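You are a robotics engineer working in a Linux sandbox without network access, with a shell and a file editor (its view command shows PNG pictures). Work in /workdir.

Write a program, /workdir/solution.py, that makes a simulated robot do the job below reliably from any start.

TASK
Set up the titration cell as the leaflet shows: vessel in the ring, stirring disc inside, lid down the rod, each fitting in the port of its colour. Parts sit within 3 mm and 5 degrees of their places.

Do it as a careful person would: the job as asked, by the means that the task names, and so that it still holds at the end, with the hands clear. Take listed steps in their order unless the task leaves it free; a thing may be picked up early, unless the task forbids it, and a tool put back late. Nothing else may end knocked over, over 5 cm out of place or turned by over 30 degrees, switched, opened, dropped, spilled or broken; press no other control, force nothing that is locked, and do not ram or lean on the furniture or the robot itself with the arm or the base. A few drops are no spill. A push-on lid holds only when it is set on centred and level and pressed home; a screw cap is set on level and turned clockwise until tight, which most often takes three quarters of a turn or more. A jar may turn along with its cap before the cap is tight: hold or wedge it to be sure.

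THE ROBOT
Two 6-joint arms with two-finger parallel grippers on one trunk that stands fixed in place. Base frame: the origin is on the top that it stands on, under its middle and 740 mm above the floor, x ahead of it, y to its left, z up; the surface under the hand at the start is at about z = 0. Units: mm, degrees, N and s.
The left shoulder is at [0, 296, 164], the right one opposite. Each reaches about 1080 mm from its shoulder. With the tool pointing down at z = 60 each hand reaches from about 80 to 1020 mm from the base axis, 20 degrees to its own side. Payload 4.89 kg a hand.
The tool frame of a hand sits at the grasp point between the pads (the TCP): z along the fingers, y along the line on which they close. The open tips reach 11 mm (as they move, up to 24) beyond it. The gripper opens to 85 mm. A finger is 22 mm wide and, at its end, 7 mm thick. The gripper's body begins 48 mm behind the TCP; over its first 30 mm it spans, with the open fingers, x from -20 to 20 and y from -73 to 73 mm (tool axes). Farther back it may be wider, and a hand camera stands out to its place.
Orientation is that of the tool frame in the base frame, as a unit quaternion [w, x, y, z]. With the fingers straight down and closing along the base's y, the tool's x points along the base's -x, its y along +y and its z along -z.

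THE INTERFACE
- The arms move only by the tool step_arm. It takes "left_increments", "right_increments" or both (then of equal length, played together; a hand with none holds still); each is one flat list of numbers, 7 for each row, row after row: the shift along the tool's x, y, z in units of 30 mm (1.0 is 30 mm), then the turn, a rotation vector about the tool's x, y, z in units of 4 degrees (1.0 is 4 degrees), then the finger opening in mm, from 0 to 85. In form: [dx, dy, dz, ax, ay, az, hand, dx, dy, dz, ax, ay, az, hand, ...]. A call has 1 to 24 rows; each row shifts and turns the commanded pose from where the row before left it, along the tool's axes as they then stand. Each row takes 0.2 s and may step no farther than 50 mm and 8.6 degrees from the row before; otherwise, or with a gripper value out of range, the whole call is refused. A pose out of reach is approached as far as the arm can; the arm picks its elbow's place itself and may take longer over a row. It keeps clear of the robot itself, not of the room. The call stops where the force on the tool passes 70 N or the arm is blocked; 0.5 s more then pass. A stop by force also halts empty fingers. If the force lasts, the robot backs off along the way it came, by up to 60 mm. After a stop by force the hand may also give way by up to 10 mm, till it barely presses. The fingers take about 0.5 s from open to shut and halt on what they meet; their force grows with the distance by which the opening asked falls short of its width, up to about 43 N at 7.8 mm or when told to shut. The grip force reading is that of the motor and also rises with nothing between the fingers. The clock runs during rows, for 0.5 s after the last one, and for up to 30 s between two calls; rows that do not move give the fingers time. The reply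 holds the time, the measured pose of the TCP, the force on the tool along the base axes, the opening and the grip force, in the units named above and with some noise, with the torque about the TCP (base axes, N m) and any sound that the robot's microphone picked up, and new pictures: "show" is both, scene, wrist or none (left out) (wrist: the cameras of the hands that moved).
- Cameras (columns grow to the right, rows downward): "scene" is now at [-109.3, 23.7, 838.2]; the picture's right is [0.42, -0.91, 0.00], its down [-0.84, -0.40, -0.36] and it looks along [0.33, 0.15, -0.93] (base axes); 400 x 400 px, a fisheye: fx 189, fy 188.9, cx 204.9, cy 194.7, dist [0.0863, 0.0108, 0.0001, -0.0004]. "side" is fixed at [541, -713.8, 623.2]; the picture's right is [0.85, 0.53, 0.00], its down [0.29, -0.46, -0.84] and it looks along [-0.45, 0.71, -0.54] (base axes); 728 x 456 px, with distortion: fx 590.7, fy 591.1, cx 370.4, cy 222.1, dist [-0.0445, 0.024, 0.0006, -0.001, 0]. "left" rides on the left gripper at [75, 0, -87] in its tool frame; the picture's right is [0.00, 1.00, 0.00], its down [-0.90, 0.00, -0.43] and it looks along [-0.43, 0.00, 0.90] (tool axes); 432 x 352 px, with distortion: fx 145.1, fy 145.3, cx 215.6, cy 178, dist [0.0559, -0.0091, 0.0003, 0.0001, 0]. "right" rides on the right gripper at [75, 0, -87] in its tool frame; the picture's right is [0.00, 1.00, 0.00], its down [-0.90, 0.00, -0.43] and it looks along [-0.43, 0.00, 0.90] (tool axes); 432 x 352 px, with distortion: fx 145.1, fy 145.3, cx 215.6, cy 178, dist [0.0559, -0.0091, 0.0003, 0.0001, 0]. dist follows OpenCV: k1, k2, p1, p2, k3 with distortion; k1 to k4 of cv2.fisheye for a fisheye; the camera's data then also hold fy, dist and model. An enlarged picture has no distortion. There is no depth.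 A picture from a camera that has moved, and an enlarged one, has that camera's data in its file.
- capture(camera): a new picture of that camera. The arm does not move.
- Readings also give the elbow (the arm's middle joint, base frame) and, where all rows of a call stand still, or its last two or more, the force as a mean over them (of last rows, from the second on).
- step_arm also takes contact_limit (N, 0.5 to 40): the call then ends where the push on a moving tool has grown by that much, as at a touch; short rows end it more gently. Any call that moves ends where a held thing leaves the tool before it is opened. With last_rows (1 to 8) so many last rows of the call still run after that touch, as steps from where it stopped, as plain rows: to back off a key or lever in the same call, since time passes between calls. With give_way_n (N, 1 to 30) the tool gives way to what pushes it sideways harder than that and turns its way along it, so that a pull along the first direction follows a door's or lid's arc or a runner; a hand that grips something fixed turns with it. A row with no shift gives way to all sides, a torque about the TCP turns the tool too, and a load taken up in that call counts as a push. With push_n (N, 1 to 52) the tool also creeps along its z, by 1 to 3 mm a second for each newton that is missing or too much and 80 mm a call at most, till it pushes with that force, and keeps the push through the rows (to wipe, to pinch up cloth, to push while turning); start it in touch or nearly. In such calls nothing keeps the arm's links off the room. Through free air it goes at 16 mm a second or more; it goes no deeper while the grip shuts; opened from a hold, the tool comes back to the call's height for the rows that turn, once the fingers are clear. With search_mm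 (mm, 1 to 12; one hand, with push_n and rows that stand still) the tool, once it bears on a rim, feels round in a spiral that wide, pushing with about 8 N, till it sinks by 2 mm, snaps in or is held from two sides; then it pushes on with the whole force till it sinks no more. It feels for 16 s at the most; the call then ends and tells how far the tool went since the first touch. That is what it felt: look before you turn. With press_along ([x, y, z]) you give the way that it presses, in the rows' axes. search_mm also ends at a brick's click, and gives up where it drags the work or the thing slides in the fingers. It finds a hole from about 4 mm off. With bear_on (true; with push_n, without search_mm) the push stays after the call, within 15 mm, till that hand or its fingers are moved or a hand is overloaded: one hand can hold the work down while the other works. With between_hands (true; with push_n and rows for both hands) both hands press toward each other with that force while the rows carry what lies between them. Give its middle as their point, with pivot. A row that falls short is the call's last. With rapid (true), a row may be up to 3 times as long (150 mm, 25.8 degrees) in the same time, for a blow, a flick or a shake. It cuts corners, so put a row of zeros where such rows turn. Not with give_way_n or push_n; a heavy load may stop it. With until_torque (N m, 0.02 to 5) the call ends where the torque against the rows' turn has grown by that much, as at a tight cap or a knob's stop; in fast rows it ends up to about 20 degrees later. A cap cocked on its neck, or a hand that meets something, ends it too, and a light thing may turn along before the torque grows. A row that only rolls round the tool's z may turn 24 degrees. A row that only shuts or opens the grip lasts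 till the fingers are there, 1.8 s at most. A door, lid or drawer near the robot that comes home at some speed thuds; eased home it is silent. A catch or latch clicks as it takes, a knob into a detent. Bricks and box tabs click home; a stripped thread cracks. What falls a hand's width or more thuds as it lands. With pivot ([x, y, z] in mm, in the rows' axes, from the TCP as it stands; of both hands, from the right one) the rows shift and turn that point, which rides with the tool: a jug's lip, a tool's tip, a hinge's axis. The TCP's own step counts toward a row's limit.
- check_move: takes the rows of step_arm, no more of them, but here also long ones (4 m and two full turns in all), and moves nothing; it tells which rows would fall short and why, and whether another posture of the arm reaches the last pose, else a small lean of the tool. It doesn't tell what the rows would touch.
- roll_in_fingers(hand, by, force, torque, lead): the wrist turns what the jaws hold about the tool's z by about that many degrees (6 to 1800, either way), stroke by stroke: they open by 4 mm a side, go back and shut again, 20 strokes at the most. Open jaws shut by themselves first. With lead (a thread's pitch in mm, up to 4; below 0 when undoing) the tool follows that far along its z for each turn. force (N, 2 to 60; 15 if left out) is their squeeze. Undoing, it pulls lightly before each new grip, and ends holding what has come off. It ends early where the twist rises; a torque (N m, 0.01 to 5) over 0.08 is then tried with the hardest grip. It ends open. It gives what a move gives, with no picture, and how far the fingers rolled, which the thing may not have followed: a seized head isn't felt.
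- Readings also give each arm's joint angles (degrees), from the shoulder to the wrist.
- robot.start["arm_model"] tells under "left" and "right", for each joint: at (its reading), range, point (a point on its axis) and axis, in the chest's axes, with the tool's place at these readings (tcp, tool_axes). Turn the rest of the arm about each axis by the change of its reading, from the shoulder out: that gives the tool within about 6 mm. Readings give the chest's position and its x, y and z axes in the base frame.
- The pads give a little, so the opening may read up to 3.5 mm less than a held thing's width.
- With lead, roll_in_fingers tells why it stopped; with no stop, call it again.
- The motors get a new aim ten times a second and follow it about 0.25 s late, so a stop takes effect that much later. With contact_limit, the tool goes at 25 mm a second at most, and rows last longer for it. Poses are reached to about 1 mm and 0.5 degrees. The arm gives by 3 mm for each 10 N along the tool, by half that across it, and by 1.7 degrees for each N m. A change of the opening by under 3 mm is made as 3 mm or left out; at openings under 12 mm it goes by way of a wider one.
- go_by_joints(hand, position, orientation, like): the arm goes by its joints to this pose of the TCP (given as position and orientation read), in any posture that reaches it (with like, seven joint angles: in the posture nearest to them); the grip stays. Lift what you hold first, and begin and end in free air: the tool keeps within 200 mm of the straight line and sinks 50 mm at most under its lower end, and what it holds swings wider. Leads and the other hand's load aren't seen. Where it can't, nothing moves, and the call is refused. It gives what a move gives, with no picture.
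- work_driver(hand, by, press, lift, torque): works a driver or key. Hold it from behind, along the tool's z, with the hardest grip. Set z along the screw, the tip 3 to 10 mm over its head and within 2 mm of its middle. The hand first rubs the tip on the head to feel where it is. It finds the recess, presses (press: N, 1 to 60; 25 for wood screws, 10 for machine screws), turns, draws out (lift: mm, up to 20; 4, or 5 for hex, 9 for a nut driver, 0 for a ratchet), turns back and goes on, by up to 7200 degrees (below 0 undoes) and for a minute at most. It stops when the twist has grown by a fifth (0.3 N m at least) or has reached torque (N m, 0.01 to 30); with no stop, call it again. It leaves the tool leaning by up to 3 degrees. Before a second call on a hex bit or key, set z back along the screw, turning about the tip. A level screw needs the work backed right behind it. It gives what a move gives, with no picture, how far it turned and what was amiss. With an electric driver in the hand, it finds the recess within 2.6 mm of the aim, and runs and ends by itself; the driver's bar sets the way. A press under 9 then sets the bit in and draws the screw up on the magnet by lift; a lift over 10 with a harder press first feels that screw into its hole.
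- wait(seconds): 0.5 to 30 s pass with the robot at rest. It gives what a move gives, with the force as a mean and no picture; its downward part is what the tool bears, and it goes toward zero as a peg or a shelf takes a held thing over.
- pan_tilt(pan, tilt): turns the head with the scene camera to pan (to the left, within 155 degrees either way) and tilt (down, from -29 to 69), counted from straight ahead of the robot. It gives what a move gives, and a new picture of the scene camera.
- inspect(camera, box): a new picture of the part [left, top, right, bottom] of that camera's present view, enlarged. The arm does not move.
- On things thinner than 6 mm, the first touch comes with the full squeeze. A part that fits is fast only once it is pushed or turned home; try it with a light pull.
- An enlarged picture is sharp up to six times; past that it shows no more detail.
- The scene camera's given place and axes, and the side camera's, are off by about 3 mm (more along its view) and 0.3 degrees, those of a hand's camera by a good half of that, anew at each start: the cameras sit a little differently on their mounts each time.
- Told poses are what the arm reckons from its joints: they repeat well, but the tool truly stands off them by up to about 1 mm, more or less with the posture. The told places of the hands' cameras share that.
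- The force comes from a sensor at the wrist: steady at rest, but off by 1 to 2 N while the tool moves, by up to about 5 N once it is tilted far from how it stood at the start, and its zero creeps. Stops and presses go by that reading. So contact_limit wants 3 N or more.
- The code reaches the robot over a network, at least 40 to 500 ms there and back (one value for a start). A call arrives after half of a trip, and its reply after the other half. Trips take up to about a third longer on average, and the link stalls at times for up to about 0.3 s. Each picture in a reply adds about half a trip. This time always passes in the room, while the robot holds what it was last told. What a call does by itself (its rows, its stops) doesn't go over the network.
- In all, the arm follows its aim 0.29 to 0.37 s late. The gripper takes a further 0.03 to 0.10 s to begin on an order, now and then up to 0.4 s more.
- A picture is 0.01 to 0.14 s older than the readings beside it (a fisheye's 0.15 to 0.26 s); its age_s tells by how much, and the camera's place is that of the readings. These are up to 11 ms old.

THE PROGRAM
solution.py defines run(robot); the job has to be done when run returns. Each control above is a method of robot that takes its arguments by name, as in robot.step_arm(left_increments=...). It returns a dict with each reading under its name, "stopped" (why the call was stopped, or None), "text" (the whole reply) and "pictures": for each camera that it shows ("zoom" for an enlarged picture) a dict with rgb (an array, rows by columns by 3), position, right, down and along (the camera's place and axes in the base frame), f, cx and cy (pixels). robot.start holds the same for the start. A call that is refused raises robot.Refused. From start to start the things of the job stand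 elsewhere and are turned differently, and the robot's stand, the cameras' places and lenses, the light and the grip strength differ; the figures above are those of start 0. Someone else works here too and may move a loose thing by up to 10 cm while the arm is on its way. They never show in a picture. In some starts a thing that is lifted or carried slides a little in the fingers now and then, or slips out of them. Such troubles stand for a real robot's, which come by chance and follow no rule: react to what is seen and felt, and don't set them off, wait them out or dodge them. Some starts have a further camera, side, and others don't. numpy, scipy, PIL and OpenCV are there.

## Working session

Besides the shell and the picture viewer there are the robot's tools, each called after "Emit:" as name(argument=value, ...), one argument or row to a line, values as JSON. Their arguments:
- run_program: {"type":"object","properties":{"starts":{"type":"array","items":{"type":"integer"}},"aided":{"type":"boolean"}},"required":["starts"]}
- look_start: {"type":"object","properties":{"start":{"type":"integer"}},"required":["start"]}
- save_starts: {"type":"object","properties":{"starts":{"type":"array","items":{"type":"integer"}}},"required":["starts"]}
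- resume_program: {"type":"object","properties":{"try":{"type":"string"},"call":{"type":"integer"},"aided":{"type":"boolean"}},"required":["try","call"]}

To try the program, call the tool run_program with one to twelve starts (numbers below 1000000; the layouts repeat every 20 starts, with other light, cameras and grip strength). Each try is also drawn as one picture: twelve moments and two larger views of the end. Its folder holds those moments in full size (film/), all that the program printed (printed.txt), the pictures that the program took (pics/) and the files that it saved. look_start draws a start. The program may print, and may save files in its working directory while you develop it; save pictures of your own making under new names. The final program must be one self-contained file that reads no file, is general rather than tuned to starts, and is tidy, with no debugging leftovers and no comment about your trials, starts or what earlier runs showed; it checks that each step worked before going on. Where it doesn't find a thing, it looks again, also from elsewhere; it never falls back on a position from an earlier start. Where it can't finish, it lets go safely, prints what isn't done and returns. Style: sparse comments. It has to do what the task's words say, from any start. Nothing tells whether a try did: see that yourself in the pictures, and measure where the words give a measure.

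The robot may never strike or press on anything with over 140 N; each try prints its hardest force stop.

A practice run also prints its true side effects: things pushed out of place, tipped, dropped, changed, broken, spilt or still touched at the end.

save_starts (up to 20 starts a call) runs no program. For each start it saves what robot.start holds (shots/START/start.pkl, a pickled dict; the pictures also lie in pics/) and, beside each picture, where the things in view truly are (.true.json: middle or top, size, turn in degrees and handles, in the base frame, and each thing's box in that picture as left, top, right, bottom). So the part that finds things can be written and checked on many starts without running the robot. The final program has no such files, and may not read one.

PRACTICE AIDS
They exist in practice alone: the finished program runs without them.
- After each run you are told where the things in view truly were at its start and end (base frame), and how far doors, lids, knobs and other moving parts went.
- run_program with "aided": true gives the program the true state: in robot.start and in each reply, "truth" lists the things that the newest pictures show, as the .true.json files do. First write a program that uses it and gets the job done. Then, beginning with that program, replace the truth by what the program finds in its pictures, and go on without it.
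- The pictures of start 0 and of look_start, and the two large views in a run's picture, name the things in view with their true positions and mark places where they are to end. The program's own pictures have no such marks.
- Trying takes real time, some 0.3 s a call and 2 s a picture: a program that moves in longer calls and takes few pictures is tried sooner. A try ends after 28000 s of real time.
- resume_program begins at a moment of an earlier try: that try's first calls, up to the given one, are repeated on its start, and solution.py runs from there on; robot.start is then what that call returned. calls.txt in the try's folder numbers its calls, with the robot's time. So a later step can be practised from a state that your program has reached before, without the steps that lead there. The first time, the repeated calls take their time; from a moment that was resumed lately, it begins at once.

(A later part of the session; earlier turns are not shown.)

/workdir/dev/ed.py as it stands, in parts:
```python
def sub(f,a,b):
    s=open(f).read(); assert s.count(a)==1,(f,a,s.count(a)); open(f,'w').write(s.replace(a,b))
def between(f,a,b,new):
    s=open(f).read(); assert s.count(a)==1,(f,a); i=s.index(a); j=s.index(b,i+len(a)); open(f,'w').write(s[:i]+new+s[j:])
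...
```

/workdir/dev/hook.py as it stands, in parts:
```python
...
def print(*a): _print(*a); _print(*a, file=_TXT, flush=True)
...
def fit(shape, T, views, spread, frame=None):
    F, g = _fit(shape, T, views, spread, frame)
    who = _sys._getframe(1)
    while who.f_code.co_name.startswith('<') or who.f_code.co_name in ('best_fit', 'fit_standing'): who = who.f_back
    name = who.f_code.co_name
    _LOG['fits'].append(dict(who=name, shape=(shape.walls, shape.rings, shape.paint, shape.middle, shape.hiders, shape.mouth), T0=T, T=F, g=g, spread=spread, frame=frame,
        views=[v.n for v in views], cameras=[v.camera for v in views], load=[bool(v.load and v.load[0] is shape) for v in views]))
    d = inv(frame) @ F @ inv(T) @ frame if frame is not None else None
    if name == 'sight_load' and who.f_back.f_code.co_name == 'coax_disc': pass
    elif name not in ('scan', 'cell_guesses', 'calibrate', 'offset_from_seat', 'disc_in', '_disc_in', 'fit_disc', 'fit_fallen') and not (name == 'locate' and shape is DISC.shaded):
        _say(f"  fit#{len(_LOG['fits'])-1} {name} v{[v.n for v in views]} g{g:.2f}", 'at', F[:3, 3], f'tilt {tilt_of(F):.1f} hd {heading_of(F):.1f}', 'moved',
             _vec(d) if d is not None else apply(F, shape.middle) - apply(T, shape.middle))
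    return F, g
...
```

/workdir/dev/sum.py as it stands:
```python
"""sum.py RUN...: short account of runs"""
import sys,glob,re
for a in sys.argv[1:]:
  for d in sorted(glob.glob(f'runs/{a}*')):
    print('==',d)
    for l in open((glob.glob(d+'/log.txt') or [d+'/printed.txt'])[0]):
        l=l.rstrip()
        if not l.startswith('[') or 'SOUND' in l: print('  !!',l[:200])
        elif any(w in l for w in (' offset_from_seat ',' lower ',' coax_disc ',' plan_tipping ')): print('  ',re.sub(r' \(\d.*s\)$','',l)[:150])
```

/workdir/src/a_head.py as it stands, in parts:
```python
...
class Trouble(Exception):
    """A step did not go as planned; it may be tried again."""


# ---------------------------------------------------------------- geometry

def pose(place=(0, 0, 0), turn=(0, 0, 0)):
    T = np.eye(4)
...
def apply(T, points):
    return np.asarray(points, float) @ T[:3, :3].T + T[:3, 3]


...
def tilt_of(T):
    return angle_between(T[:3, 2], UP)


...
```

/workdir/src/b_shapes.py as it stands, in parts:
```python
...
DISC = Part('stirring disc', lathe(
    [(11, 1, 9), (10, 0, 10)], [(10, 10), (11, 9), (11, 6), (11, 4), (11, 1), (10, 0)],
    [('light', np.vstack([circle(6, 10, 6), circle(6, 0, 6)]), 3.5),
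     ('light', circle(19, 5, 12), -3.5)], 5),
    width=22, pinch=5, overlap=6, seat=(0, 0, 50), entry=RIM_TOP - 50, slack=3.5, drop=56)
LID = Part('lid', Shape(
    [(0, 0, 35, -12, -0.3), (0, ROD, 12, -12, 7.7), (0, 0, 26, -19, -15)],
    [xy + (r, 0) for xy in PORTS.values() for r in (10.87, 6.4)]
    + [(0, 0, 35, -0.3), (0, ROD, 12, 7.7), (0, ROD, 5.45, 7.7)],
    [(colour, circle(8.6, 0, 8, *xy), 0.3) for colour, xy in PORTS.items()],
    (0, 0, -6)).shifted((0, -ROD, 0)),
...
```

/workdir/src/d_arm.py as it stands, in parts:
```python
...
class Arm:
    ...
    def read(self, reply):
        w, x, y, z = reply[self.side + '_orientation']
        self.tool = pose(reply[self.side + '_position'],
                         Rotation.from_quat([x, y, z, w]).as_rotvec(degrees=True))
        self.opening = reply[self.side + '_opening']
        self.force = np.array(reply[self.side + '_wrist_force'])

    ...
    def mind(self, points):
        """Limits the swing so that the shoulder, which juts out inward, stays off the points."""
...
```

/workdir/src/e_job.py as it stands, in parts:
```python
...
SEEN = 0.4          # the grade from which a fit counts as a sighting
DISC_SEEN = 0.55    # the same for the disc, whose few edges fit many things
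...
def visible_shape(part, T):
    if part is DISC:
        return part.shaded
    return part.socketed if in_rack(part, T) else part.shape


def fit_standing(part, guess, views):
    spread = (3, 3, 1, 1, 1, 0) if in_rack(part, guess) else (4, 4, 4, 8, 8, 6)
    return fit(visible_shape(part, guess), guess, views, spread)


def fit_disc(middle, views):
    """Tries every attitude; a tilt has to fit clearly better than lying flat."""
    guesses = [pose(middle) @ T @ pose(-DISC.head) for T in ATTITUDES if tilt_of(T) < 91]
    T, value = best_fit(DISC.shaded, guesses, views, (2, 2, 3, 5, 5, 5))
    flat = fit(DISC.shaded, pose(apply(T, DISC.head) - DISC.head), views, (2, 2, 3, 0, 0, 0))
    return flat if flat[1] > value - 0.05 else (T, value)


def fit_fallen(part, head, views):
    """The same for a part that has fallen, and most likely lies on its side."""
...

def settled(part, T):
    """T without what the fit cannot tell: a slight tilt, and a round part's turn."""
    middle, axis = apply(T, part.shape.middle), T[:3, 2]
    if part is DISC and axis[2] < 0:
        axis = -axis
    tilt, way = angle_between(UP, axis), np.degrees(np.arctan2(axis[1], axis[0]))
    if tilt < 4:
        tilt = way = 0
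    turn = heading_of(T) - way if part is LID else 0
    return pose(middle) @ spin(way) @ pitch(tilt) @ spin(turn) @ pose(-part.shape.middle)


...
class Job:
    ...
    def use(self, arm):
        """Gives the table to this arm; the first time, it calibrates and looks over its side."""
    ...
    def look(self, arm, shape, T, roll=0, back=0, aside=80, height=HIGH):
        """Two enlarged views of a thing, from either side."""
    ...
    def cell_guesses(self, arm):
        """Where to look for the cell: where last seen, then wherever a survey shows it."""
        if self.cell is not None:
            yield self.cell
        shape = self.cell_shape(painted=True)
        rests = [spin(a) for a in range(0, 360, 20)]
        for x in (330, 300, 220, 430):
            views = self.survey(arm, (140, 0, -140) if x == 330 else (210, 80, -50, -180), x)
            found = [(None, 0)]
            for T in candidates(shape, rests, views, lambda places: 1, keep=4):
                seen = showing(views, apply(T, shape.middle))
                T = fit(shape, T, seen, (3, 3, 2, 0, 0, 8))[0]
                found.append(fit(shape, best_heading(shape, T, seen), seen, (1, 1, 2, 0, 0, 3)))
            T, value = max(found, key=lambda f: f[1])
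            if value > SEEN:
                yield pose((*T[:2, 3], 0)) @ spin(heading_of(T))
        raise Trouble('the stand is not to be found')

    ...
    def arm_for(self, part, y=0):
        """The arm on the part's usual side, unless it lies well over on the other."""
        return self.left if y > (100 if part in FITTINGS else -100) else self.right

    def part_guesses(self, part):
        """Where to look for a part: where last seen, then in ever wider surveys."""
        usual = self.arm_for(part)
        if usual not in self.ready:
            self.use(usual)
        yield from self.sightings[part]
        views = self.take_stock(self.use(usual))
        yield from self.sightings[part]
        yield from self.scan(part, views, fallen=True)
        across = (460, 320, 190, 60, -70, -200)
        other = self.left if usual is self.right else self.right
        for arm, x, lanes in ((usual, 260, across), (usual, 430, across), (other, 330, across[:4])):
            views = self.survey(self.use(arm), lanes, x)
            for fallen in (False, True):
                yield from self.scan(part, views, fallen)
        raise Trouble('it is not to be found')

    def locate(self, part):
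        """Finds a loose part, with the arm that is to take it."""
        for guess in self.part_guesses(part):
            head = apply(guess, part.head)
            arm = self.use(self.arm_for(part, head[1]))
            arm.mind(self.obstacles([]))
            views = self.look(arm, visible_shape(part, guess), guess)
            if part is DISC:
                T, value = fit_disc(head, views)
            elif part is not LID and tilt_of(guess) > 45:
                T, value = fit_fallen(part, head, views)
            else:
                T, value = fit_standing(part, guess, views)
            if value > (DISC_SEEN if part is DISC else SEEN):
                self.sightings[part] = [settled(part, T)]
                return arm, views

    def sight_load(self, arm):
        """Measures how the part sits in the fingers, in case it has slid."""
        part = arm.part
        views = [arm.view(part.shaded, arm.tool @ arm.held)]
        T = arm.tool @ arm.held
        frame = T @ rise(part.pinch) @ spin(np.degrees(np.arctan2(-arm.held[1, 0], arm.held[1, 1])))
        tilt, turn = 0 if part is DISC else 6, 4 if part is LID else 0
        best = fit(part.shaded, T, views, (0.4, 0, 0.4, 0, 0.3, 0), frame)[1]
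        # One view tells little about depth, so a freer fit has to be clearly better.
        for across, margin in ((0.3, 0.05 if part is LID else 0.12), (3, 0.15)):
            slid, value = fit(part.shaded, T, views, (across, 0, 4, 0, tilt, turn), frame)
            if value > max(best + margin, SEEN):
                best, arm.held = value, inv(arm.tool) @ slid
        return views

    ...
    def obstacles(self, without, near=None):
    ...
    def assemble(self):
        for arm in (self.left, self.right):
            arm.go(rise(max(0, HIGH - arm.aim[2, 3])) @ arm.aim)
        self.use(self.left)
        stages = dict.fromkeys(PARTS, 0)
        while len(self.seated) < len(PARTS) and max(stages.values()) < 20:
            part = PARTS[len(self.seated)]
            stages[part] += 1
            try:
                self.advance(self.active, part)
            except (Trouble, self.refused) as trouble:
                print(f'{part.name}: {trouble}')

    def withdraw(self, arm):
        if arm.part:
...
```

```bash
cd /workdir && cat > /tmp/p.py <<'EOF'
exec(open('dev/ed.py').read())
sub(A, '''    """A step did not go as planned; it may be tried again."""
''', '''    """A step did not go as planned; it may be tried again."""


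class Lost(Trouble):
    """A search of the whole table did not turn the thing up."""
''')
sub(J, "raise Trouble('the stand is not to be found')", "raise Lost('the stand is not to be found')")
sub(J, "raise Trouble('it is not to be found')", "raise Lost('it is not to be found')")
sub(J, '''                print(f'{part.name}: {trouble}')
''', '''                print(f'{part.name}: {trouble}')
                stages[part] += 7 * isinstance(trouble, Lost)
''')
between(J, '''        for guess in self.part_guesses(part):
''', '''    def sight_load''', '''        needed = DISC_SEEN if part is DISC else SEEN
        for guess in self.part_guesses(part):
            arm = self.use(self.arm_for(part, apply(guess, part.head)[1]))
            arm.mind(self.obstacles([]))
            for roll in (0, 90, -90):
                views = self.look(arm, visible_shape(part, guess), guess, roll)
                guess, value = fit_loose(part, guess, views)
                if value > needed:
                    self.sightings[part] = [settled(part, guess)]
                    return arm, views
                if value < 0.8 * needed:
                    break

''')
sub(J, '''def settled(part, T):''', '''def fit_loose(part, guess, views):
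    if part is DISC:
        return fit_disc(apply(guess, part.head), views)
    if part is not LID and tilt_of(guess) > 45:
        return fit_fallen(part, apply(guess, part.head), views)
    return fit_standing(part, guess, views)


def settled(part, T):''')
sub(H, "in ('best_fit', 'fit_standing'): who", "in ('best_fit', 'fit_standing', 'fit_loose'): who")
EOF
python /tmp/p.py && ./build.sh dev && sed -n '/def part_guesses/,/def sight_load/p' src/e_job.py; awk 'length>100' src/*.py; cat dev/t22.py | head -60; cat dev/mk_wall.py
```

```text
1592 solution.py
    def part_guesses(self, part):
        """Where to look for a part: where last seen, then in ever wider surveys."""
        usual = self.arm_for(part)
        if usual not in self.ready:
            self.use(usual)
        yield from self.sightings[part]
        views = self.take_stock(self.use(usual))
        yield from self.sightings[part]
        yield from self.scan(part, views, fallen=True)
        across = (460, 320, 190, 60, -70, -200)
        other = self.left if usual is self.right else self.right
        for arm, x, lanes in ((usual, 260, across), (usual, 430, across), (other, 330, across[:4])):
            views = self.survey(self.use(arm), lanes, x)
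            for fallen in (False, True):
                yield from self.scan(part, views, fallen)
        raise Lost('it is not to be found')

    def locate(self, part):
        """Finds a loose part, with the arm that is to take it."""
        needed = DISC_SEEN if part is DISC else SEEN
        for guess in self.part_guesses(part):
            arm = self.use(self.arm_for(part, apply(guess, part.head)[1]))
            arm.mind(self.obstacles([]))
            for roll in (0, 90, -90):
                views = self.look(arm, visible_shape(part, guess), guess, roll)
                guess, value = fit_loose(part, guess, views)
                if value > needed:
                    self.sightings[part] = [settled(part, guess)]
                    return arm, views
                if value < 0.8 * needed:
                    break

    def sight_load(self, arm):
exec(open('dev/rv.py').read().split("if __name__")[0])
ims=[]
for run in sys.argv[1:]:
    L=log(run); cell=L['cell']
    print(run,'truth rel vessel',np.subtract(L['disc']['centre'],L['vessel']['centre'])[:2],'rel cell',L['disc']['centre'][:2]-cell[:2,3])
    for n in range(len(L['views'])):
        v=getview(L,n)
        st=STAND.behind(VESSEL.shape.shifted((0,0,46)).walls+LID.shape.shifted(LID.seat[:3,3]).walls); st.paint=[]
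        c,gc=fit(st,cell,[v],(1.5,1.5,0,0,0,0))
        floor=c@DISC.seat@rise(-1.6)
        out=[]
        for shape in (DISC.shaded,lathe([(10,9,10)],[(10,10)],[],5)):
            fits=[fit(shape,T,[v],(4,4,0,0,0,0)) for T in [floor]+[floor@pose(p) for p in circle(11,0,6)]]
            fits.sort(key=lambda f:-f[1]); T,g=fits[0]
            second=max([f[1] for f in fits if norm(f[0][:3,3]-T[:3,3])>2.5],default=0)
            out.append(f"{(T-floor)[:2,3]} g{g:.2f}/{second:.2f}")
            if shape is DISC.shaded: ims.append(overlay(v,[(shape,T)],1.5,300,text=f'{run[:3]} {n} {g:.2f}'))
        e=v.camera[:3,3]-floor[:3,3]
        print(n,f'elev {np.degrees(np.arctan2(e[2],norm(e[:2]))):.0f} cell {(c-cell)[:2,3]} {gc:.2f}',*out,sep=' | ')
mont(ims,'v/a.png',8 if len(ims)>8 else 4)
import pickle,sys,glob
L=pickle.load(open(f'runs/{sys.argv[1]}/log.pkl','rb')); d=[v for v in L['views'] if v['call']<=int(sys.argv[2])][-1]
cell=[f for f in L['fits'] if f['who']=='find_cell' and L['views'][f['views'][-1]]['call']<=int(sys.argv[2])][-1]['T']
s=''.join(open(f).read() for f in sorted(glob.glob('src/*.py')))+open('dev/exp_head.py').read()
s+=f"CORR={d['correction'].tolist()}\nWHITE={d['white'].tolist()}\nCELL={cell.tolist()}\nSIDE={d['side']!r}\n"+'''
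import pickle
def run(robot):
    r = Spy(robot)
    r.start = dict(r.start); r.start['arm_model'] = {SIDE: {'point': [[60, 420 if SIDE == 'left' else -420, 0]]}}
    r.start['pictures'] = r.capture(camera=SIDE)['pictures']
    arm = Arm(r, SIDE); arm.swing_limit = 88; arm.grip = 60.0
    arm.correction = np.array(CORR); arm.white = np.array(WHITE, np.float32)
    job = Job.__new__(Job); job.ceiling = 226; job.cell = np.array(CELL); out = []
    for ceiling, dx, dy in [(175, 0, 150), (175, 0, 190), (175, 0, 230), (175, 0, 280), (226, 0, 230), (226, 0, 280), (226, 0, 330), (175, 80, 200)]:
        job.ceiling = ceiling
        job.travel(arm, arm.upright(job.cell[:3, 3] + (dx + 50, dy * arm.sign, 0), 0))
        p = arm.picture(apply(job.cell, VESSEL.shape.skin + (0, 0, 46)))
        out.append(dict(picture={k: v for k, v in p.items() if k != 'rgb'}, png=cv2.imencode('.png', p['rgb'])[1], correction=arm.correction, white=arm.white, tool=arm.tool, opening=arm.opening, part=None, held=None))
    pickle.dump(dict(views=out, cell=job.cell, disc=r.thing('disc'), vessel=r.thing('vessel')), open('log.pkl', 'wb'))
'''
open('solution.py','w').write(s)
```

Emit:
run_program(
  starts=[80,81,83,89,97,91,94,88,95,70,72,73],
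  aided=false,
)

```text
start 80: the program ran to its end; ended at 650 s after 377 calls; force stops 0; side effects: none; picture: runs/062_start80/film.png
truly, at the start (base frame, mm): titration stand middle [287.0, -49.0, 80.0], turned -96.0 degrees; titration vessel middle [302.0, 262.0, 48.0], turned -74.0 degrees; stirring disc middle [234.0, 328.0, 11.0], turned 167.0 degrees; cell lid middle [272.0, 139.0, 22.0], turned 152.0 degrees; septum plug middle [275.0, -266.0, 76.0], turned -76.0 degrees; dosing tip middle [254.0, -185.0, 61.0], turned -76.0 degrees; platinum electrode middle [285.0, -307.0, 69.0], turned -76.0 degrees; drying tube middle [264.0, -226.0, 102.0], turned -76.0 degrees; titration cell leaflet middle [546.0, 41.0, 133.0], turned -89.0 degrees; lens wipe box middle [590.0, -510.0, 35.0], turned -97.0 degrees; fitting holder middle [265.0, -247.0, 37.0], turned -76.0 degrees
truly, at the end (base frame, mm): titration stand middle [287.0, -49.0, 80.0], turned -96.0 degrees; titration vessel middle [272.0, -48.0, 86.0], turned -122.0 degrees; stirring disc middle [272.0, -48.0, 55.0], turned 97.0 degrees; cell lid middle [294.0, -50.0, 133.0], turned -95.0 degrees; septum plug middle [262.0, -34.0, 140.0], turned -12.0 degrees; dosing tip middle [260.0, -59.0, 125.0], turned -66.0 degrees; platinum electrode middle [287.0, -37.0, 133.0], turned -66.0 degrees; drying tube middle [285.0, -61.0, 166.0], turned -7.0 degrees; lens wipe box middle [590.0, -510.0, 35.0], turned -97.0 degrees
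The cell is set up.
views 112 cpu 43

start 81: the program ran to its end; ended at 533 s after 303 calls; force stops 0; side effects: none; picture: runs/062_start81/film.png
truly, at the start (base frame, mm): titration stand middle [323.0, -80.0, 80.0], turned 44.0 degrees; titration vessel middle [375.0, 277.0, 46.0], turned 40.0 degrees; stirring disc middle [299.0, 222.0, 13.0], turned -88.0 degrees; cell lid middle [329.0, 117.0, 22.0], turned 52.0 degrees; septum plug middle [302.0, -312.0, 76.0], turned -88.0 degrees; dosing tip middle [298.0, -228.0, 61.0], turned -88.0 degrees; platinum electrode middle [303.0, -354.0, 69.0], turned -88.0 degrees; drying tube middle [300.0, -270.0, 102.0], turned -88.0 degrees; titration cell leaflet middle [550.0, -23.0, 133.0], turned -94.0 degrees; lens wipe box middle [640.0, -560.0, 35.0], turned -97.0 degrees; cell parts holder middle [339.0, 163.0, 4.0], turned -88.0 degrees; fitting holder middle [297.0, -291.0, 37.0], turned -88.0 degrees
truly, at the end (base frame, mm): titration stand middle [323.0, -80.0, 80.0], turned 44.0 degrees; titration vessel middle [334.0, -90.0, 86.0], turned -21.0 degrees; stirring disc middle [334.0, -91.0, 55.0], turned -122.0 degrees; cell lid middle [318.0, -75.0, 133.0], turned 44.0 degrees; septum plug middle [333.0, -108.0, 140.0], turned 2.0 degrees; dosing tip middle [351.0, -90.0, 125.0], turned -92.0 degrees; platinum electrode middle [316.0, -90.0, 133.0], turned -103.0 degrees; drying tube middle [334.0, -73.0, 166.0], turned -36.0 degrees
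The cell is set up.
views 91 cpu 33

start 83: the program ran to its end; ended at 463 s after 319 calls; force stops 0; side effects: none; picture: runs/062_start83/film.png
truly, at the start (base frame, mm): titration stand middle [353.0, -49.0, 80.0], turned -113.0 degrees; titration vessel middle [376.0, 301.0, 46.0], turned -47.0 degrees; stirring disc middle [283.0, 251.0, 13.0], turned -92.0 degrees; cell lid middle [325.0, 118.0, 22.0], turned -80.0 degrees; septum plug middle [311.0, -348.0, 76.0], turned -115.0 degrees; dosing tip middle [347.0, -272.0, 61.0], turned -115.0 degrees; platinum electrode middle [293.0, -386.0, 69.0], turned -115.0 degrees; drying tube middle [329.0, -310.0, 102.0], turned -115.0 degrees; titration cell leaflet middle [590.0, -25.0, 133.0], turned -94.0 degrees; lens wipe box middle [640.0, -560.0, 35.0], turned -97.0 degrees; cell parts holder middle [320.0, 190.0, 4.0], turned -92.0 degrees; fitting holder middle [317.0, -327.0, 37.0], turned -115.0 degrees
truly, at the end (base frame, mm): titration stand middle [278.0, -1.0, 80.0], turned -125.0 degrees; titration vessel middle [267.0, 7.0, 86.0], turned -112.0 degrees; stirring disc middle [267.0, 7.0, 55.0], turned -124.0 degrees; cell lid middle [284.0, -5.0, 133.0], turned -126.0 degrees; septum plug middle [264.0, 25.0, 140.0], turned -106.0 degrees; dosing tip middle [249.0, 5.0, 125.0], turned -88.0 degrees; platinum electrode middle [285.0, 10.0, 133.0], turned -92.0 degrees; drying tube middle [270.0, -10.0, 166.0], turned -61.0 degrees
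The cell is set up.
views 99 cpu 36

start 89: the program ran to its end; ended at 515 s after 303 calls; force stops 0; side effects: none; picture: runs/062_start89/film.png
truly, at the start (base frame, mm): titration stand middle [318.0, -27.0, 80.0], turned 105.0 degrees; titration vessel middle [224.0, 282.0, 48.0], turned 107.0 degrees; stirring disc middle [315.0, 264.0, 13.0], turned 12.0 degrees; cell lid middle [246.0, 150.0, 18.0], turned -105.0 degrees; septum plug middle [234.0, -249.0, 76.0], turned -90.0 degrees; dosing tip middle [235.0, -165.0, 61.0], turned -90.0 degrees; platinum electrode middle [234.0, -291.0, 69.0], turned -90.0 degrees; drying tube middle [234.0, -207.0, 102.0], turned -90.0 degrees; lens wipe box middle [590.0, -510.0, 35.0], turned -97.0 degrees; titration cell leaflet middle [532.0, 36.0, 133.0], turned -86.0 degrees; cell parts holder middle [247.0, 266.0, 4.0], turned -79.0 degrees
truly, at the end (base frame, mm): titration stand middle [318.0, -27.0, 80.0], turned 105.0 degrees; titration vessel middle [332.0, -22.0, 86.0], turned 77.0 degrees; stirring disc middle [331.0, -24.0, 55.0], turned 9.0 degrees; cell lid middle [311.0, -28.0, 133.0], turned 105.0 degrees; septum plug middle [348.0, -31.0, 140.0], turned -105.0 degrees; dosing tip middle [341.0, -7.0, 125.0], turned -45.0 degrees; platinum electrode middle [324.0, -38.0, 133.0], turned -61.0 degrees; drying tube middle [317.0, -14.0, 166.0], turned 0.0 degrees; lens wipe box middle [590.0, -510.0, 35.0], turned -97.0 degrees
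The cell is set up.
views 91 cpu 34

start 97: the program ran to its end; ended at 505 s after 302 calls; force stops 0; side effects: none; picture: runs/062_start97/film.png
truly, at the start (base frame, mm): titration stand middle [343.0, -114.0, 80.0], turned 70.0 degrees; titration vessel middle [346.0, 266.0, 48.0], turned 56.0 degrees; stirring disc middle [288.0, 183.0, 13.0], turned 112.0 degrees; cell lid middle [314.0, 80.0, 19.0], turned -155.0 degrees; septum plug middle [294.0, -369.0, 76.0], turned -84.0 degrees; dosing tip middle [285.0, -285.0, 61.0], turned -84.0 degrees; platinum electrode middle [299.0, -411.0, 69.0], turned -84.0 degrees; drying tube middle [289.0, -327.0, 102.0], turned -84.0 degrees; titration cell leaflet middle [569.0, -120.0, 133.0], turned -83.0 degrees; lens wipe box middle [640.0, -560.0, 35.0], turned -97.0 degrees; fitting holder middle [288.0, -348.0, 37.0], turned -84.0 degrees
truly, at the end (base frame, mm): titration stand middle [343.0, -114.0, 80.0], turned 70.0 degrees; titration vessel middle [356.0, -119.0, 86.0], turned 7.0 degrees; stirring disc middle [357.0, -120.0, 55.0], turned 88.0 degrees; cell lid middle [336.0, -112.0, 133.0], turned 69.0 degrees; septum plug middle [364.0, -135.0, 140.0], turned 2.0 degrees; dosing tip middle [372.0, -112.0, 125.0], turned 46.0 degrees; platinum electrode middle [340.0, -127.0, 133.0], turned -58.0 degrees; drying tube middle [349.0, -103.0, 166.0], turned 1.0 degrees
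The cell is set up.
views 91 cpu 33

start 91: the program ran to its end; ended at 716 s after 365 calls; force stops 0; side effects: none; picture: runs/062_start91/film.png
truly, at the start (base frame, mm): titration stand middle [225.0, -16.0, 80.0], turned 146.0 degrees; titration vessel middle [264.0, 278.0, 48.0], turned 78.0 degrees; stirring disc middle [188.0, 327.0, 10.0], turned 23.0 degrees; cell lid middle [188.0, 151.0, 22.0], turned -66.0 degrees; septum plug middle [207.0, -311.0, 76.0], turned -93.0 degrees; dosing tip middle [212.0, -227.0, 61.0], turned -93.0 degrees; platinum electrode middle [205.0, -353.0, 69.0], turned -93.0 degrees; drying tube middle [210.0, -269.0, 102.0], turned -93.0 degrees; lens wipe box middle [540.0, -510.0, 35.0], turned -97.0 degrees; titration cell leaflet middle [455.0, 0.0, 133.0], turned -98.0 degrees
truly, at the end (base frame, mm): titration stand middle [225.0, -16.0, 80.0], turned 146.0 degrees; titration vessel middle [233.0, -5.0, 86.0], turned 14.0 degrees; stirring disc middle [233.0, -5.0, 55.0], turned -18.0 degrees; cell lid middle [221.0, -22.0, 133.0], turned 147.0 degrees; septum plug middle [250.0, 0.0, 140.0], turned -108.0 degrees; dosing tip middle [229.0, 13.0, 125.0], turned 153.0 degrees; platinum electrode middle [237.0, -21.0, 133.0], turned -27.0 degrees; drying tube middle [216.0, -8.0, 166.0], turned -138.0 degrees; lens wipe box middle [540.0, -510.0, 35.0], turned -97.0 degrees
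stirring disc: it slipped out of the fingers
The cell is set up.
views 105 cpu 44

start 94: the program ran to its end; ended at 533 s after 358 calls; force stops 0; side effects: none; picture: runs/062_start94/film.png
truly, at the start (base frame, mm): titration stand middle [185.0, -19.0, 80.0], turned -172.0 degrees; titration vessel middle [268.0, 330.0, 48.0], turned 120.0 degrees; stirring disc middle [195.0, 288.0, 13.0], turned 50.0 degrees; cell lid middle [251.0, 161.0, 22.0], turned -106.0 degrees; septum plug middle [222.0, -263.0, 76.0], turned -101.0 degrees; dosing tip middle [238.0, -180.0, 61.0], turned -101.0 degrees; platinum electrode middle [213.0, -304.0, 69.0], turned -101.0 degrees; drying tube middle [230.0, -221.0, 102.0], turned -101.0 degrees; titration cell leaflet middle [456.0, 64.0, 133.0], turned -84.0 degrees; lens wipe box middle [540.0, -510.0, 35.0], turned -97.0 degrees
truly, at the end (base frame, mm): titration stand middle [247.0, 48.0, 80.0], turned -161.0 degrees; titration vessel middle [242.0, 61.0, 86.0], turned 62.0 degrees; stirring disc middle [243.0, 60.0, 55.0], turned 54.0 degrees; cell lid middle [250.0, 41.0, 133.0], turned -161.0 degrees; septum plug middle [251.0, 77.0, 140.0], turned -113.0 degrees; dosing tip middle [228.0, 69.0, 125.0], turned -113.0 degrees; platinum electrode middle [259.0, 53.0, 133.0], turned 7.0 degrees; drying tube middle [235.0, 45.0, 166.0], turned -98.0 degrees; lens wipe box middle [540.0, -510.0, 35.0], turned -97.0 degrees
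The cell is set up.
views 107 cpu 44

start 88: the program ran to its end; ended at 513 s after 335 calls; force stops 0; side effects: none; picture: runs/062_start88/film.png
truly, at the start (base frame, mm): titration stand middle [335.0, 46.0, 80.0], turned -177.0 degrees; titration vessel middle [341.0, 409.0, 48.0], turned -105.0 degrees; stirring disc middle [277.0, 427.0, 13.0], turned -105.0 degrees; cell lid middle [337.0, 274.0, 22.0], turned 39.0 degrees; septum plug middle [317.0, -181.0, 76.0], turned -76.0 degrees; dosing tip middle [296.0, -99.0, 61.0], turned -76.0 degrees; platinum electrode middle [327.0, -221.0, 69.0], turned -76.0 degrees; drying tube middle [307.0, -140.0, 102.0], turned -76.0 degrees; titration cell leaflet middle [558.0, 166.0, 133.0], turned -97.0 degrees; lens wipe box middle [640.0, -410.0, 35.0], turned -97.0 degrees; fitting holder middle [308.0, -161.0, 37.0], turned -76.0 degrees; cell parts holder middle [298.0, 359.0, 4.0], turned -105.0 degrees
truly, at the end (base frame, mm): titration stand middle [335.0, 46.0, 80.0], turned -177.0 degrees; titration vessel middle [335.0, 60.0, 86.0], turned -178.0 degrees; stirring disc middle [336.0, 60.0, 55.0], turned -164.0 degrees; cell lid middle [336.0, 39.0, 133.0], turned -178.0 degrees; septum plug middle [347.0, 74.0, 140.0], turned -104.0 degrees; dosing tip middle [322.0, 73.0, 125.0], turned -149.0 degrees; platinum electrode middle [348.0, 49.0, 133.0], turned 16.0 degrees; drying tube middle [323.0, 48.0, 166.0], turned -104.0 degrees; titration cell leaflet middle [558.0, 166.0, 133.0], turned -97.0 degrees; lens wipe box middle [640.0, -410.0, 35.0], turned -97.0 degrees
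lid: it slipped out of the fingers
The cell is set up.
views 103 cpu 40

start 95: the program ran to its end; ended at 482 s after 307 calls; force stops 0; side effects: none; picture: runs/062_start95/film.png
truly, at the start (base frame, mm): titration stand middle [342.0, 77.0, 80.0], turned 66.0 degrees; titration vessel middle [344.0, 412.0, 48.0], turned -33.0 degrees; stirring disc middle [272.0, 406.0, 13.0], turned -100.0 degrees; cell lid middle [371.0, 309.0, 22.0], turned -97.0 degrees; septum plug middle [349.0, -150.0, 76.0], turned -56.0 degrees; dosing tip middle [302.0, -80.0, 61.0], turned -56.0 degrees; platinum electrode middle [372.0, -184.0, 69.0], turned -56.0 degrees; drying tube middle [326.0, -115.0, 102.0], turned -56.0 degrees; titration cell leaflet middle [593.0, 28.0, 133.0], turned -87.0 degrees; fitting holder middle [334.0, -134.0, 37.0], turned -56.0 degrees; lens wipe box middle [640.0, -410.0, 35.0], turned -97.0 degrees; cell parts holder middle [299.0, 340.0, 4.0], turned -100.0 degrees
truly, at the end (base frame, mm): titration stand middle [342.0, 77.0, 80.0], turned 66.0 degrees; titration vessel middle [355.0, 72.0, 86.0], turned -94.0 degrees; stirring disc middle [355.0, 71.0, 55.0], turned -142.0 degrees; cell lid middle [336.0, 81.0, 133.0], turned 67.0 degrees; septum plug middle [363.0, 57.0, 140.0], turned 11.0 degrees; dosing tip middle [372.0, 80.0, 125.0], turned -75.0 degrees; platinum electrode middle [340.0, 66.0, 133.0], turned -81.0 degrees; drying tube middle [349.0, 90.0, 166.0], turned -18.0 degrees; lens wipe box middle [640.0, -410.0, 35.0], turned -97.0 degrees
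The cell is set up.
views 91 cpu 33

start 70: the program ran to its end; ended at 433 s after 302 calls; force stops 0; side effects: none; picture: runs/062_start70/film.png
truly, at the start (base frame, mm): titration stand middle [254.0, -34.0, 80.0], turned 166.0 degrees; titration vessel middle [317.0, 288.0, 48.0], turned -115.0 degrees; stirring disc middle [257.0, 316.0, 13.0], turned -115.0 degrees; cell lid middle [296.0, 140.0, 22.0], turned -78.0 degrees; septum plug middle [267.0, -289.0, 76.0], turned -101.0 degrees; dosing tip middle [283.0, -207.0, 61.0], turned -101.0 degrees; platinum electrode middle [260.0, -331.0, 69.0], turned -101.0 degrees; drying tube middle [275.0, -248.0, 102.0], turned -101.0 degrees; titration cell leaflet middle [531.0, 80.0, 133.0], turned -99.0 degrees; lens wipe box middle [590.0, -510.0, 35.0], turned -97.0 degrees
truly, at the end (base frame, mm): titration stand middle [254.0, -34.0, 80.0], turned 166.0 degrees; titration vessel middle [258.0, -21.0, 86.0], turned -173.0 degrees; stirring disc middle [259.0, -23.0, 55.0], turned -174.0 degrees; cell lid middle [253.0, -42.0, 133.0], turned 165.0 degrees; septum plug middle [274.0, -12.0, 140.0], turned -119.0 degrees; dosing tip middle [249.0, -5.0, 125.0], turned -159.0 degrees; platinum electrode middle [267.0, -37.0, 133.0], turned -11.0 degrees; drying tube middle [243.0, -30.0, 166.0], turned -131.0 degrees; lens wipe box middle [590.0, -510.0, 35.0], turned -97.0 degrees
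The cell is set up.
views 91 cpu 32

start 72: the program ran to its end; ended at 546 s after 342 calls; force stops 0; side effects: none; picture: runs/062_start72/film.png
truly, at the start (base frame, mm): titration stand middle [359.0, -39.0, 80.0], turned -157.0 degrees; titration vessel middle [366.0, 292.0, 48.0], turned -111.0 degrees; stirring disc middle [304.0, 317.0, 13.0], turned -111.0 degrees; cell lid middle [351.0, 164.0, 22.0], turned -65.0 degrees; septum plug middle [287.0, -319.0, 76.0], turned -92.0 degrees; dosing tip middle [290.0, -236.0, 61.0], turned -92.0 degrees; platinum electrode middle [285.0, -361.0, 69.0], turned -92.0 degrees; drying tube middle [288.0, -277.0, 102.0], turned -92.0 degrees; titration cell leaflet middle [599.0, 26.0, 133.0], turned -96.0 degrees; lens wipe box middle [640.0, -510.0, 35.0], turned -97.0 degrees; cell parts holder middle [318.0, 247.0, 4.0], turned -111.0 degrees
truly, at the end (base frame, mm): titration stand middle [359.0, -39.0, 80.0], turned -157.0 degrees; titration vessel middle [354.0, -26.0, 86.0], turned -149.0 degrees; stirring disc middle [354.0, -27.0, 55.0], turned 135.0 degrees; cell lid middle [363.0, -46.0, 133.0], turned -157.0 degrees; septum plug middle [362.0, -10.0, 140.0], turned 6.0 degrees; dosing tip middle [338.0, -19.0, 125.0], turned -130.0 degrees; platinum electrode middle [371.0, -33.0, 133.0], turned -129.0 degrees; drying tube middle [348.0, -42.0, 166.0], turned -70.0 degrees; lens wipe box middle [640.0, -510.0, 35.0], turned -97.0 degrees
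The cell is set up.
views 104 cpu 36

start 73: the program ran to its end; ended at 453 s after 301 calls; force stops 0; side effects: none; picture: runs/062_start73/film.png
truly, at the start (base frame, mm): titration stand middle [357.0, 11.0, 80.0], turned -57.0 degrees; titration vessel middle [347.0, 329.0, 48.0], turned -88.0 degrees; stirring disc middle [281.0, 348.0, 13.0], turned -125.0 degrees; cell lid middle [343.0, 211.0, 22.0], turned -107.0 degrees; septum plug middle [317.0, -239.0, 76.0], turned -117.0 degrees; dosing tip middle [355.0, -164.0, 61.0], turned -117.0 degrees; platinum electrode middle [298.0, -276.0, 69.0], turned -117.0 degrees; drying tube middle [336.0, -201.0, 102.0], turned -117.0 degrees; lens wipe box middle [640.0, -460.0, 35.0], turned -97.0 degrees; titration cell leaflet middle [571.0, 9.0, 133.0], turned -88.0 degrees; cell parts holder middle [321.0, 268.0, 4.0], turned -88.0 degrees; fitting holder middle [323.0, -218.0, 37.0], turned -117.0 degrees
truly, at the end (base frame, mm): titration stand middle [357.0, 11.0, 80.0], turned -57.0 degrees; titration vessel middle [345.0, 3.0, 86.0], turned -113.0 degrees; stirring disc middle [345.0, 4.0, 55.0], turned 172.0 degrees; cell lid middle [363.0, 15.0, 133.0], turned -57.0 degrees; septum plug middle [328.0, 7.0, 140.0], turned -82.0 degrees; dosing tip middle [341.0, -14.0, 125.0], turned -24.0 degrees; platinum electrode middle [349.0, 20.0, 133.0], turned -60.0 degrees; drying tube middle [362.0, -1.0, 166.0], turned -12.0 degrees; lens wipe box middle [640.0, -460.0, 35.0], turned -97.0 degrees
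The cell is set up.
views 91 cpu 33
```

```bash
cd /workdir && cp -r src src_062 && python dev/sum.py 062_start91 062_start88 062_start80 062_start94 062_start72 | cut -c1-140; cat dev/dl.sh; cat runs/062_start91/calls.txt | head -3; ls runs/062_start91
```

```text
== runs/062_start91
   [ 55   112] lower vessel left 0.7 xy [0.8 0. ] F [0.1, 0.3, 0.7]
   [ 62   122] offset_from_seat vessel [-0.4 -0.7  0.2 -0.2 -0.2 -0. ] g0.83 #38
   [ 95   200] offset_from_seat stirring disc None g0.05 #122
  !! [112   240] SOUND heard: thud
  !! stirring disc: it slipped out of the fingers
   [117   247] offset_from_seat stirring disc None g0.06 #206
   [144   305] lower stirring disc left 0.4 xy [ 0.  -0.3] F [-0.3, -0.2, 0.4]
   [152   317] offset_from_seat stirring disc [ 0.1  0.2  0.3  0.  -0.  -0. ] g0.89 #296
   [180   378] lower lid left -0.2 xy [ 0.  -0.7] F [-0.1, -0.1, 1.3]
   [187   388] offset_from_seat lid [-0.6 -0.4  0.5 -0.2 -0.  -0.4] g0.85 #311
   [238   483] lower septum plug left 6.6 xy [0.9 1.5] F [0.8, 1.2, 3.5]
   [244   492] offset_from_seat septum plug [-0.1 -0.3  5.9  1.7  0.9  0. ] g0.84 #352
   [256   511] offset_from_seat septum plug [-0.  -0.2  0.3  0.5  0.1 -0. ] g0.90 #355
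   [283   565] lower dosing tip left 14.4 xy [0.3 0.4] F [0.6, 0.0, -0.2]
   [287   572] lower dosing tip left -0.6 xy [-0.4 -0.3] F [0.4, -0.3, 0.7]
   [294   583] offset_from_seat dosing tip [ 0.1  0.1  0.2 -0.3 -0.4  0. ] g0.84 #370
   [322   639] lower platinum electrode left -1.0 xy [-0.1  0.6] F [0.1, 1.1, 1.8]
   [329   649] offset_from_seat platinum electrode [-0.3 -0.3 -0.1  0.1  0.1  0. ] g0.84 #385
   [356   700] lower drying tube left 1.6 xy [0.3 0.1] F [0.8, 0.0, 0.8]
   [363   710] offset_from_seat drying tube [-0.1  0.2  0.7 -0.2 -0.1 -0. ] g0.85 #400
  !! The cell is set up.
  !! views 105 cpu 44
== runs/062_start88
   [ 54    89] lower vessel left 0.0 xy [0.2 0.5] F [-0.6, -0.6, 0.1]
   [ 61    98] offset_from_seat vessel [ 0.1 -0.4 -0.3  0.   0.   0. ] g0.75 #38
   [ 88   144] lower stirring disc left 0.7 xy [0.8 0.2] F [-0.7, 0.4, -0.4]
   [ 96   153] offset_from_seat stirring disc [-0.6 -0.   0.4  0.  -0.  -0. ] g0.87 #128
  !! [112   183] SOUND heard: thud
  !! lid: it slipped out of the fingers
   [117   187] offset_from_seat lid None g0.01 #137
   [157   248] lower lid left 0.5 xy [ 0.2 -0. ] F [-0.3, 0.2, -0.2]
   [164   256] offset_from_seat lid [-0.3 -0.7  0.1 -0.1 -0.1  0.1] g0.86 #159
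   [211   330] lower septum plug left 5.2 xy [0.8 0.4] F [-0.9, -0.4, 3.5]
   [217   337] offset_from_seat septum plug [-0.1 -0.1  6.1 -0.1  0.4  0. ] g0.86 #197
   [229   352] offset_from_seat septum plug [-0.  -0.3 -0.   0.  -0.1  0. ] g0.93 #200
   [257   397] lower dosing tip left -0.7 xy [ 0.6 -0.1] F [0.4, -0.6, 1.6]
   [264   405] offset_from_seat dosing tip [-0.1 -0.  -0.2 -0.5  0.6  0. ] g0.80 #215
   [292   450] lower platinum electrode left -0.8 xy [0.3 0.4] F [-0.2, -0.1, 1.4]
   [299   458] offset_from_seat platinum electrode [-0.2 -0.2 -0.8 -0.3 -0.  -0. ] g0.82 #230
   [326   499] lower drying tube left 1.0 xy [-0.2 -0.3] F [-0.4, 0.1, 1.0]
   [333   507] offset_from_seat drying tube [ 0.1 -0.3  0.4 -0.2  0.1  0. ] g0.75 #245
  !! The cell is set up.
  !! views 103 cpu 40
== runs/062_start80
   [ 54    95] lower vessel left 0.8 xy [0.4 0.7] F [0.8, -0.3, 0.6]
   [ 61   104] offset_from_seat vessel [-0.7 -0.3  0.6 -0.2 -0.   0. ] g0.79 #38
   [ 94   174] offset_from_seat stirring disc None g0.24 #122
   [121   227] lower stirring disc left -0.0 xy [0.1 0.1] F [0.4, -0.2, 0.3]
   [129   237] offset_from_seat stirring disc [ 4.1 13.5  0.1  0.  -0.   0. ] g0.90 #212
   [131   237] plan_tipping lift 52 roll 23 dir [-0.4  0.1 -0.9]
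   [154   279] coax_disc (array([-0.5,  0.2, -0.6]), 0.8, 47)
   [157   287] lower vessel left 0.3 xy [0.2 0.2] F [0.6, -0.3, -0.1]
   [164   297] offset_from_seat vessel [ 0.1 -0.8  0.  -0.2 -0.   0. ] g0.80 #314
   [168   301] offset_from_seat stirring disc [-0.4 -0.4  0.5  0.   0.  -0. ] g0.87 #323
   [196   354] lower lid left 0.8 xy [0.3 0.1] F [0.3, -0.1, -0.1]
   [203   363] offset_from_seat lid [-0.2 -0.3  0.4 -0.2 -0.   0.1] g0.89 #336
   [249   446] lower septum plug left -0.2 xy [0.4 0.3] F [-0.1, 0.2, 2.1]
   [255   453] offset_from_seat septum plug [ 0.2  0.2  0.6 -0.3 -0.3 -0. ] g0.91 #376
   [268   472] offset_from_seat septum plug [ 0.1  0.3  0.2 -0.1 -0.2 -0. ] g0.91 #379
   [295   518] lower dosing tip left 15.5 xy [ 0. -0.] F [0.1, -0.7, 0.7]
   [299   524] lower dosing tip left -0.0 xy [ 0.1 -0.1] F [-0.2, -0.3, 1.5]
   [306   534] offset_from_seat dosing tip [-0.1  0.1  0.4  0.6  0.3 -0. ] g0.88 #394
   [334   583] lower platinum electrode left -0.1 xy [ 0.  -0.4] F [-0.1, -0.4, 1.7]
   [341   592] offset_from_seat platinum electrode [-0.2 -0.1 -0.2  0.1  0.3 -0. ] g0.82 #409
   [368   635] lower drying tube left 0.1 xy [-0.1  0.2] F [-0.1, -0.6, 1.2]
   [375   644] offset_from_seat drying tube [-0.1  0.2  0.7  0.   0.  -0. ] g0.85 #424
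  !! The cell is set up.
  !! views 112 cpu 43
== runs/062_start94
   [ 71   113] lower vessel left 14.9 xy [-0.3  0.4] F [-0.3, 0.2, -0.7]
   [ 74   117] lower vessel left 14.9 xy [0. 0.] F [-0.5, 0.8, -0.2]
   [ 77   123] lower vessel left 2.2 xy [ 0.3 -0.1] F [0.1, -0.2, -0.1]
   [ 84   131] offset_from_seat vessel [ 0.1  0.4  1.  -0.2 -0.2 -0. ] g0.70 #50
   [117   186] offset_from_seat stirring disc None g0.23 #134
   [144   231] lower stirring disc left -0.0 xy [-0.1 -0.2] F [0.1, -0.6, -0.3]
   [152   240] offset_from_seat stirring disc [-0.7  0.9  1.1  0.   0.  -0. ] g0.84 #224
   [179   280] lower lid left -0.3 xy [0.2 0.7] F [0.1, 0.1, 0.2]
   [186   288] offset_from_seat lid [ 0.7 -0.   0.7 -0.2 -0.2 -0.2] g0.90 #237
   [233   358] lower septum plug left 0.1 xy [0.7 0.6] F [0.9, 0.6, 5.4]
   [239   365] offset_from_seat septum plug [-0.3  0.3  0.7  0.3 -0.3 -0. ] g0.96 #273
   [252   381] offset_from_seat septum plug [-0.3  0.1  0.5  0.2 -0.2 -0. ] g0.96 #276
   [280   423] lower dosing tip left 0.1 xy [0.4 0.4] F [-1.4, 0.5, 0.8]
   [287   430] offset_from_seat dosing tip [ 0.   0.2  0.3  0.2  0.6 -0. ] g0.89 #291
   [315   474] lower platinum electrode left -0.4 xy [ 1.1 -0.3] F [-0.1, 0.6, 0.7]
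   [322   482] offset_from_seat platinum electrode [-0.1  0.4  0.   0.   0.  -0. ] g0.84 #306
   [349   520] lower drying tube left 0.8 xy [ 0.6 -0.3] F [-0.5, 0.6, 0.1]
   [356   527] offset_from_seat drying tube [-0.1  0.2  0.4 -0.2  0.  -0. ] g0.81 #321
  !! The cell is set up.
  !! views 107 cpu 44
== runs/062_start72
   [ 55    94] lower vessel left 0.5 xy [-0.1  0.2] F [-0.1, 0.2, 0.5]
   [ 62   102] offset_from_seat vessel [-0.5  0.3  0.5 -0.1 -0.  -0. ] g0.84 #38
   [ 89   151] lower stirring disc left 0.6 xy [-0.8  0.1] F [-0.3, 0.1, 0.7]
   [ 97   160] offset_from_seat stirring disc [-2.8 -5.3  0.4 -0.   0.   0. ] g0.77 #128
   [ 98   160] plan_tipping lift 52 roll -7 dir [-0.3  0.3 -0.9]
   [121   200] coax_disc (array([0.6, 0.8, 0.4]), 0.64, 39)
   [124   208] lower vessel left 0.0 xy [-0.3 -0.1] F [-0.5, -0.7, 0.5]
   [131   217] offset_from_seat vessel [ 0.2 -0.1 -0.  -0.2  0.  -0. ] g0.83 #230
   [135   221] offset_from_seat stirring disc [0.3 1.3 0.3 0.  0.  0. ] g0.83 #239
   [163   273] lower lid left 0.1 xy [-0.  0.] F [-0.2, 0.1, 2.0]
   [170   282] offset_from_seat lid [-0.5  0.6  0.6 -0.  -0.2  0.7] g0.90 #252
   [217   358] lower septum plug left -0.0 xy [0.1 0.3] F [0.9, 1.1, 2.7]
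   [223   364] offset_from_seat septum plug [-0.3  0.1  0.4  0.  -0.3 -0. ] g0.94 #290
   [236   382] offset_from_seat septum plug [-0.3  0.2  0.7  0.2  0.1  0. ] g0.94 #293
   [264   428] lower dosing tip left 0.2 xy [0.4 1.1] F [0.4, -0.2, 0.8]
   [271   437] offset_from_seat dosing tip [-0.   0.1  0.1 -0.4  0.4  0. ] g0.89 #308
   [299   483] lower platinum electrode left -0.2 xy [ 0.4 -0.3] F [-0.7, -0.2, 0.3]
   [306   491] offset_from_seat platinum electrode [-0.   0.2  0.2 -0.2 -0.2  0. ] g0.84 #323
   [333   532] lower drying tube left 1.0 xy [0.7 0.4] F [-0.2, -0.3, 0.1]
   [340   541] offset_from_seat drying tube [-0.1 -0.1  0.4 -0.1 -0.1 -0. ] g0.82 #338
  !! The cell is set up.
  !! views 104 cpu 36
#!/bin/bash
# dl.sh RUN FROM TO: condensed log between call numbers
awk -v a=$2 -v b=$3 '{ if (substr($0,1,1)=="[") n=substr($0,2,4)+0; if (n>=a && n<=b) print }' /workdir/runs/$1/log.txt | grep -v "sight_load\|find_cell\|release\|SOUND\|offset_from_seat .* None\| insert v\|scan [a-z ]* False" | sed -E 's/ \([0-9.]+s\)$//; s/the force on the tool changed by as m[a-z]*/TOUCH/; s/ +/ /g; s/stopped in row [0-9]+ \((right|left) hand\)://' | cut -c1-150
1 1.3 s step_arm
2 3.1 s step_arm
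3 5.0 s step_arm
calls.txt
film
film.png
log.pkl
log.txt
pics
printed.txt
solution.py
```

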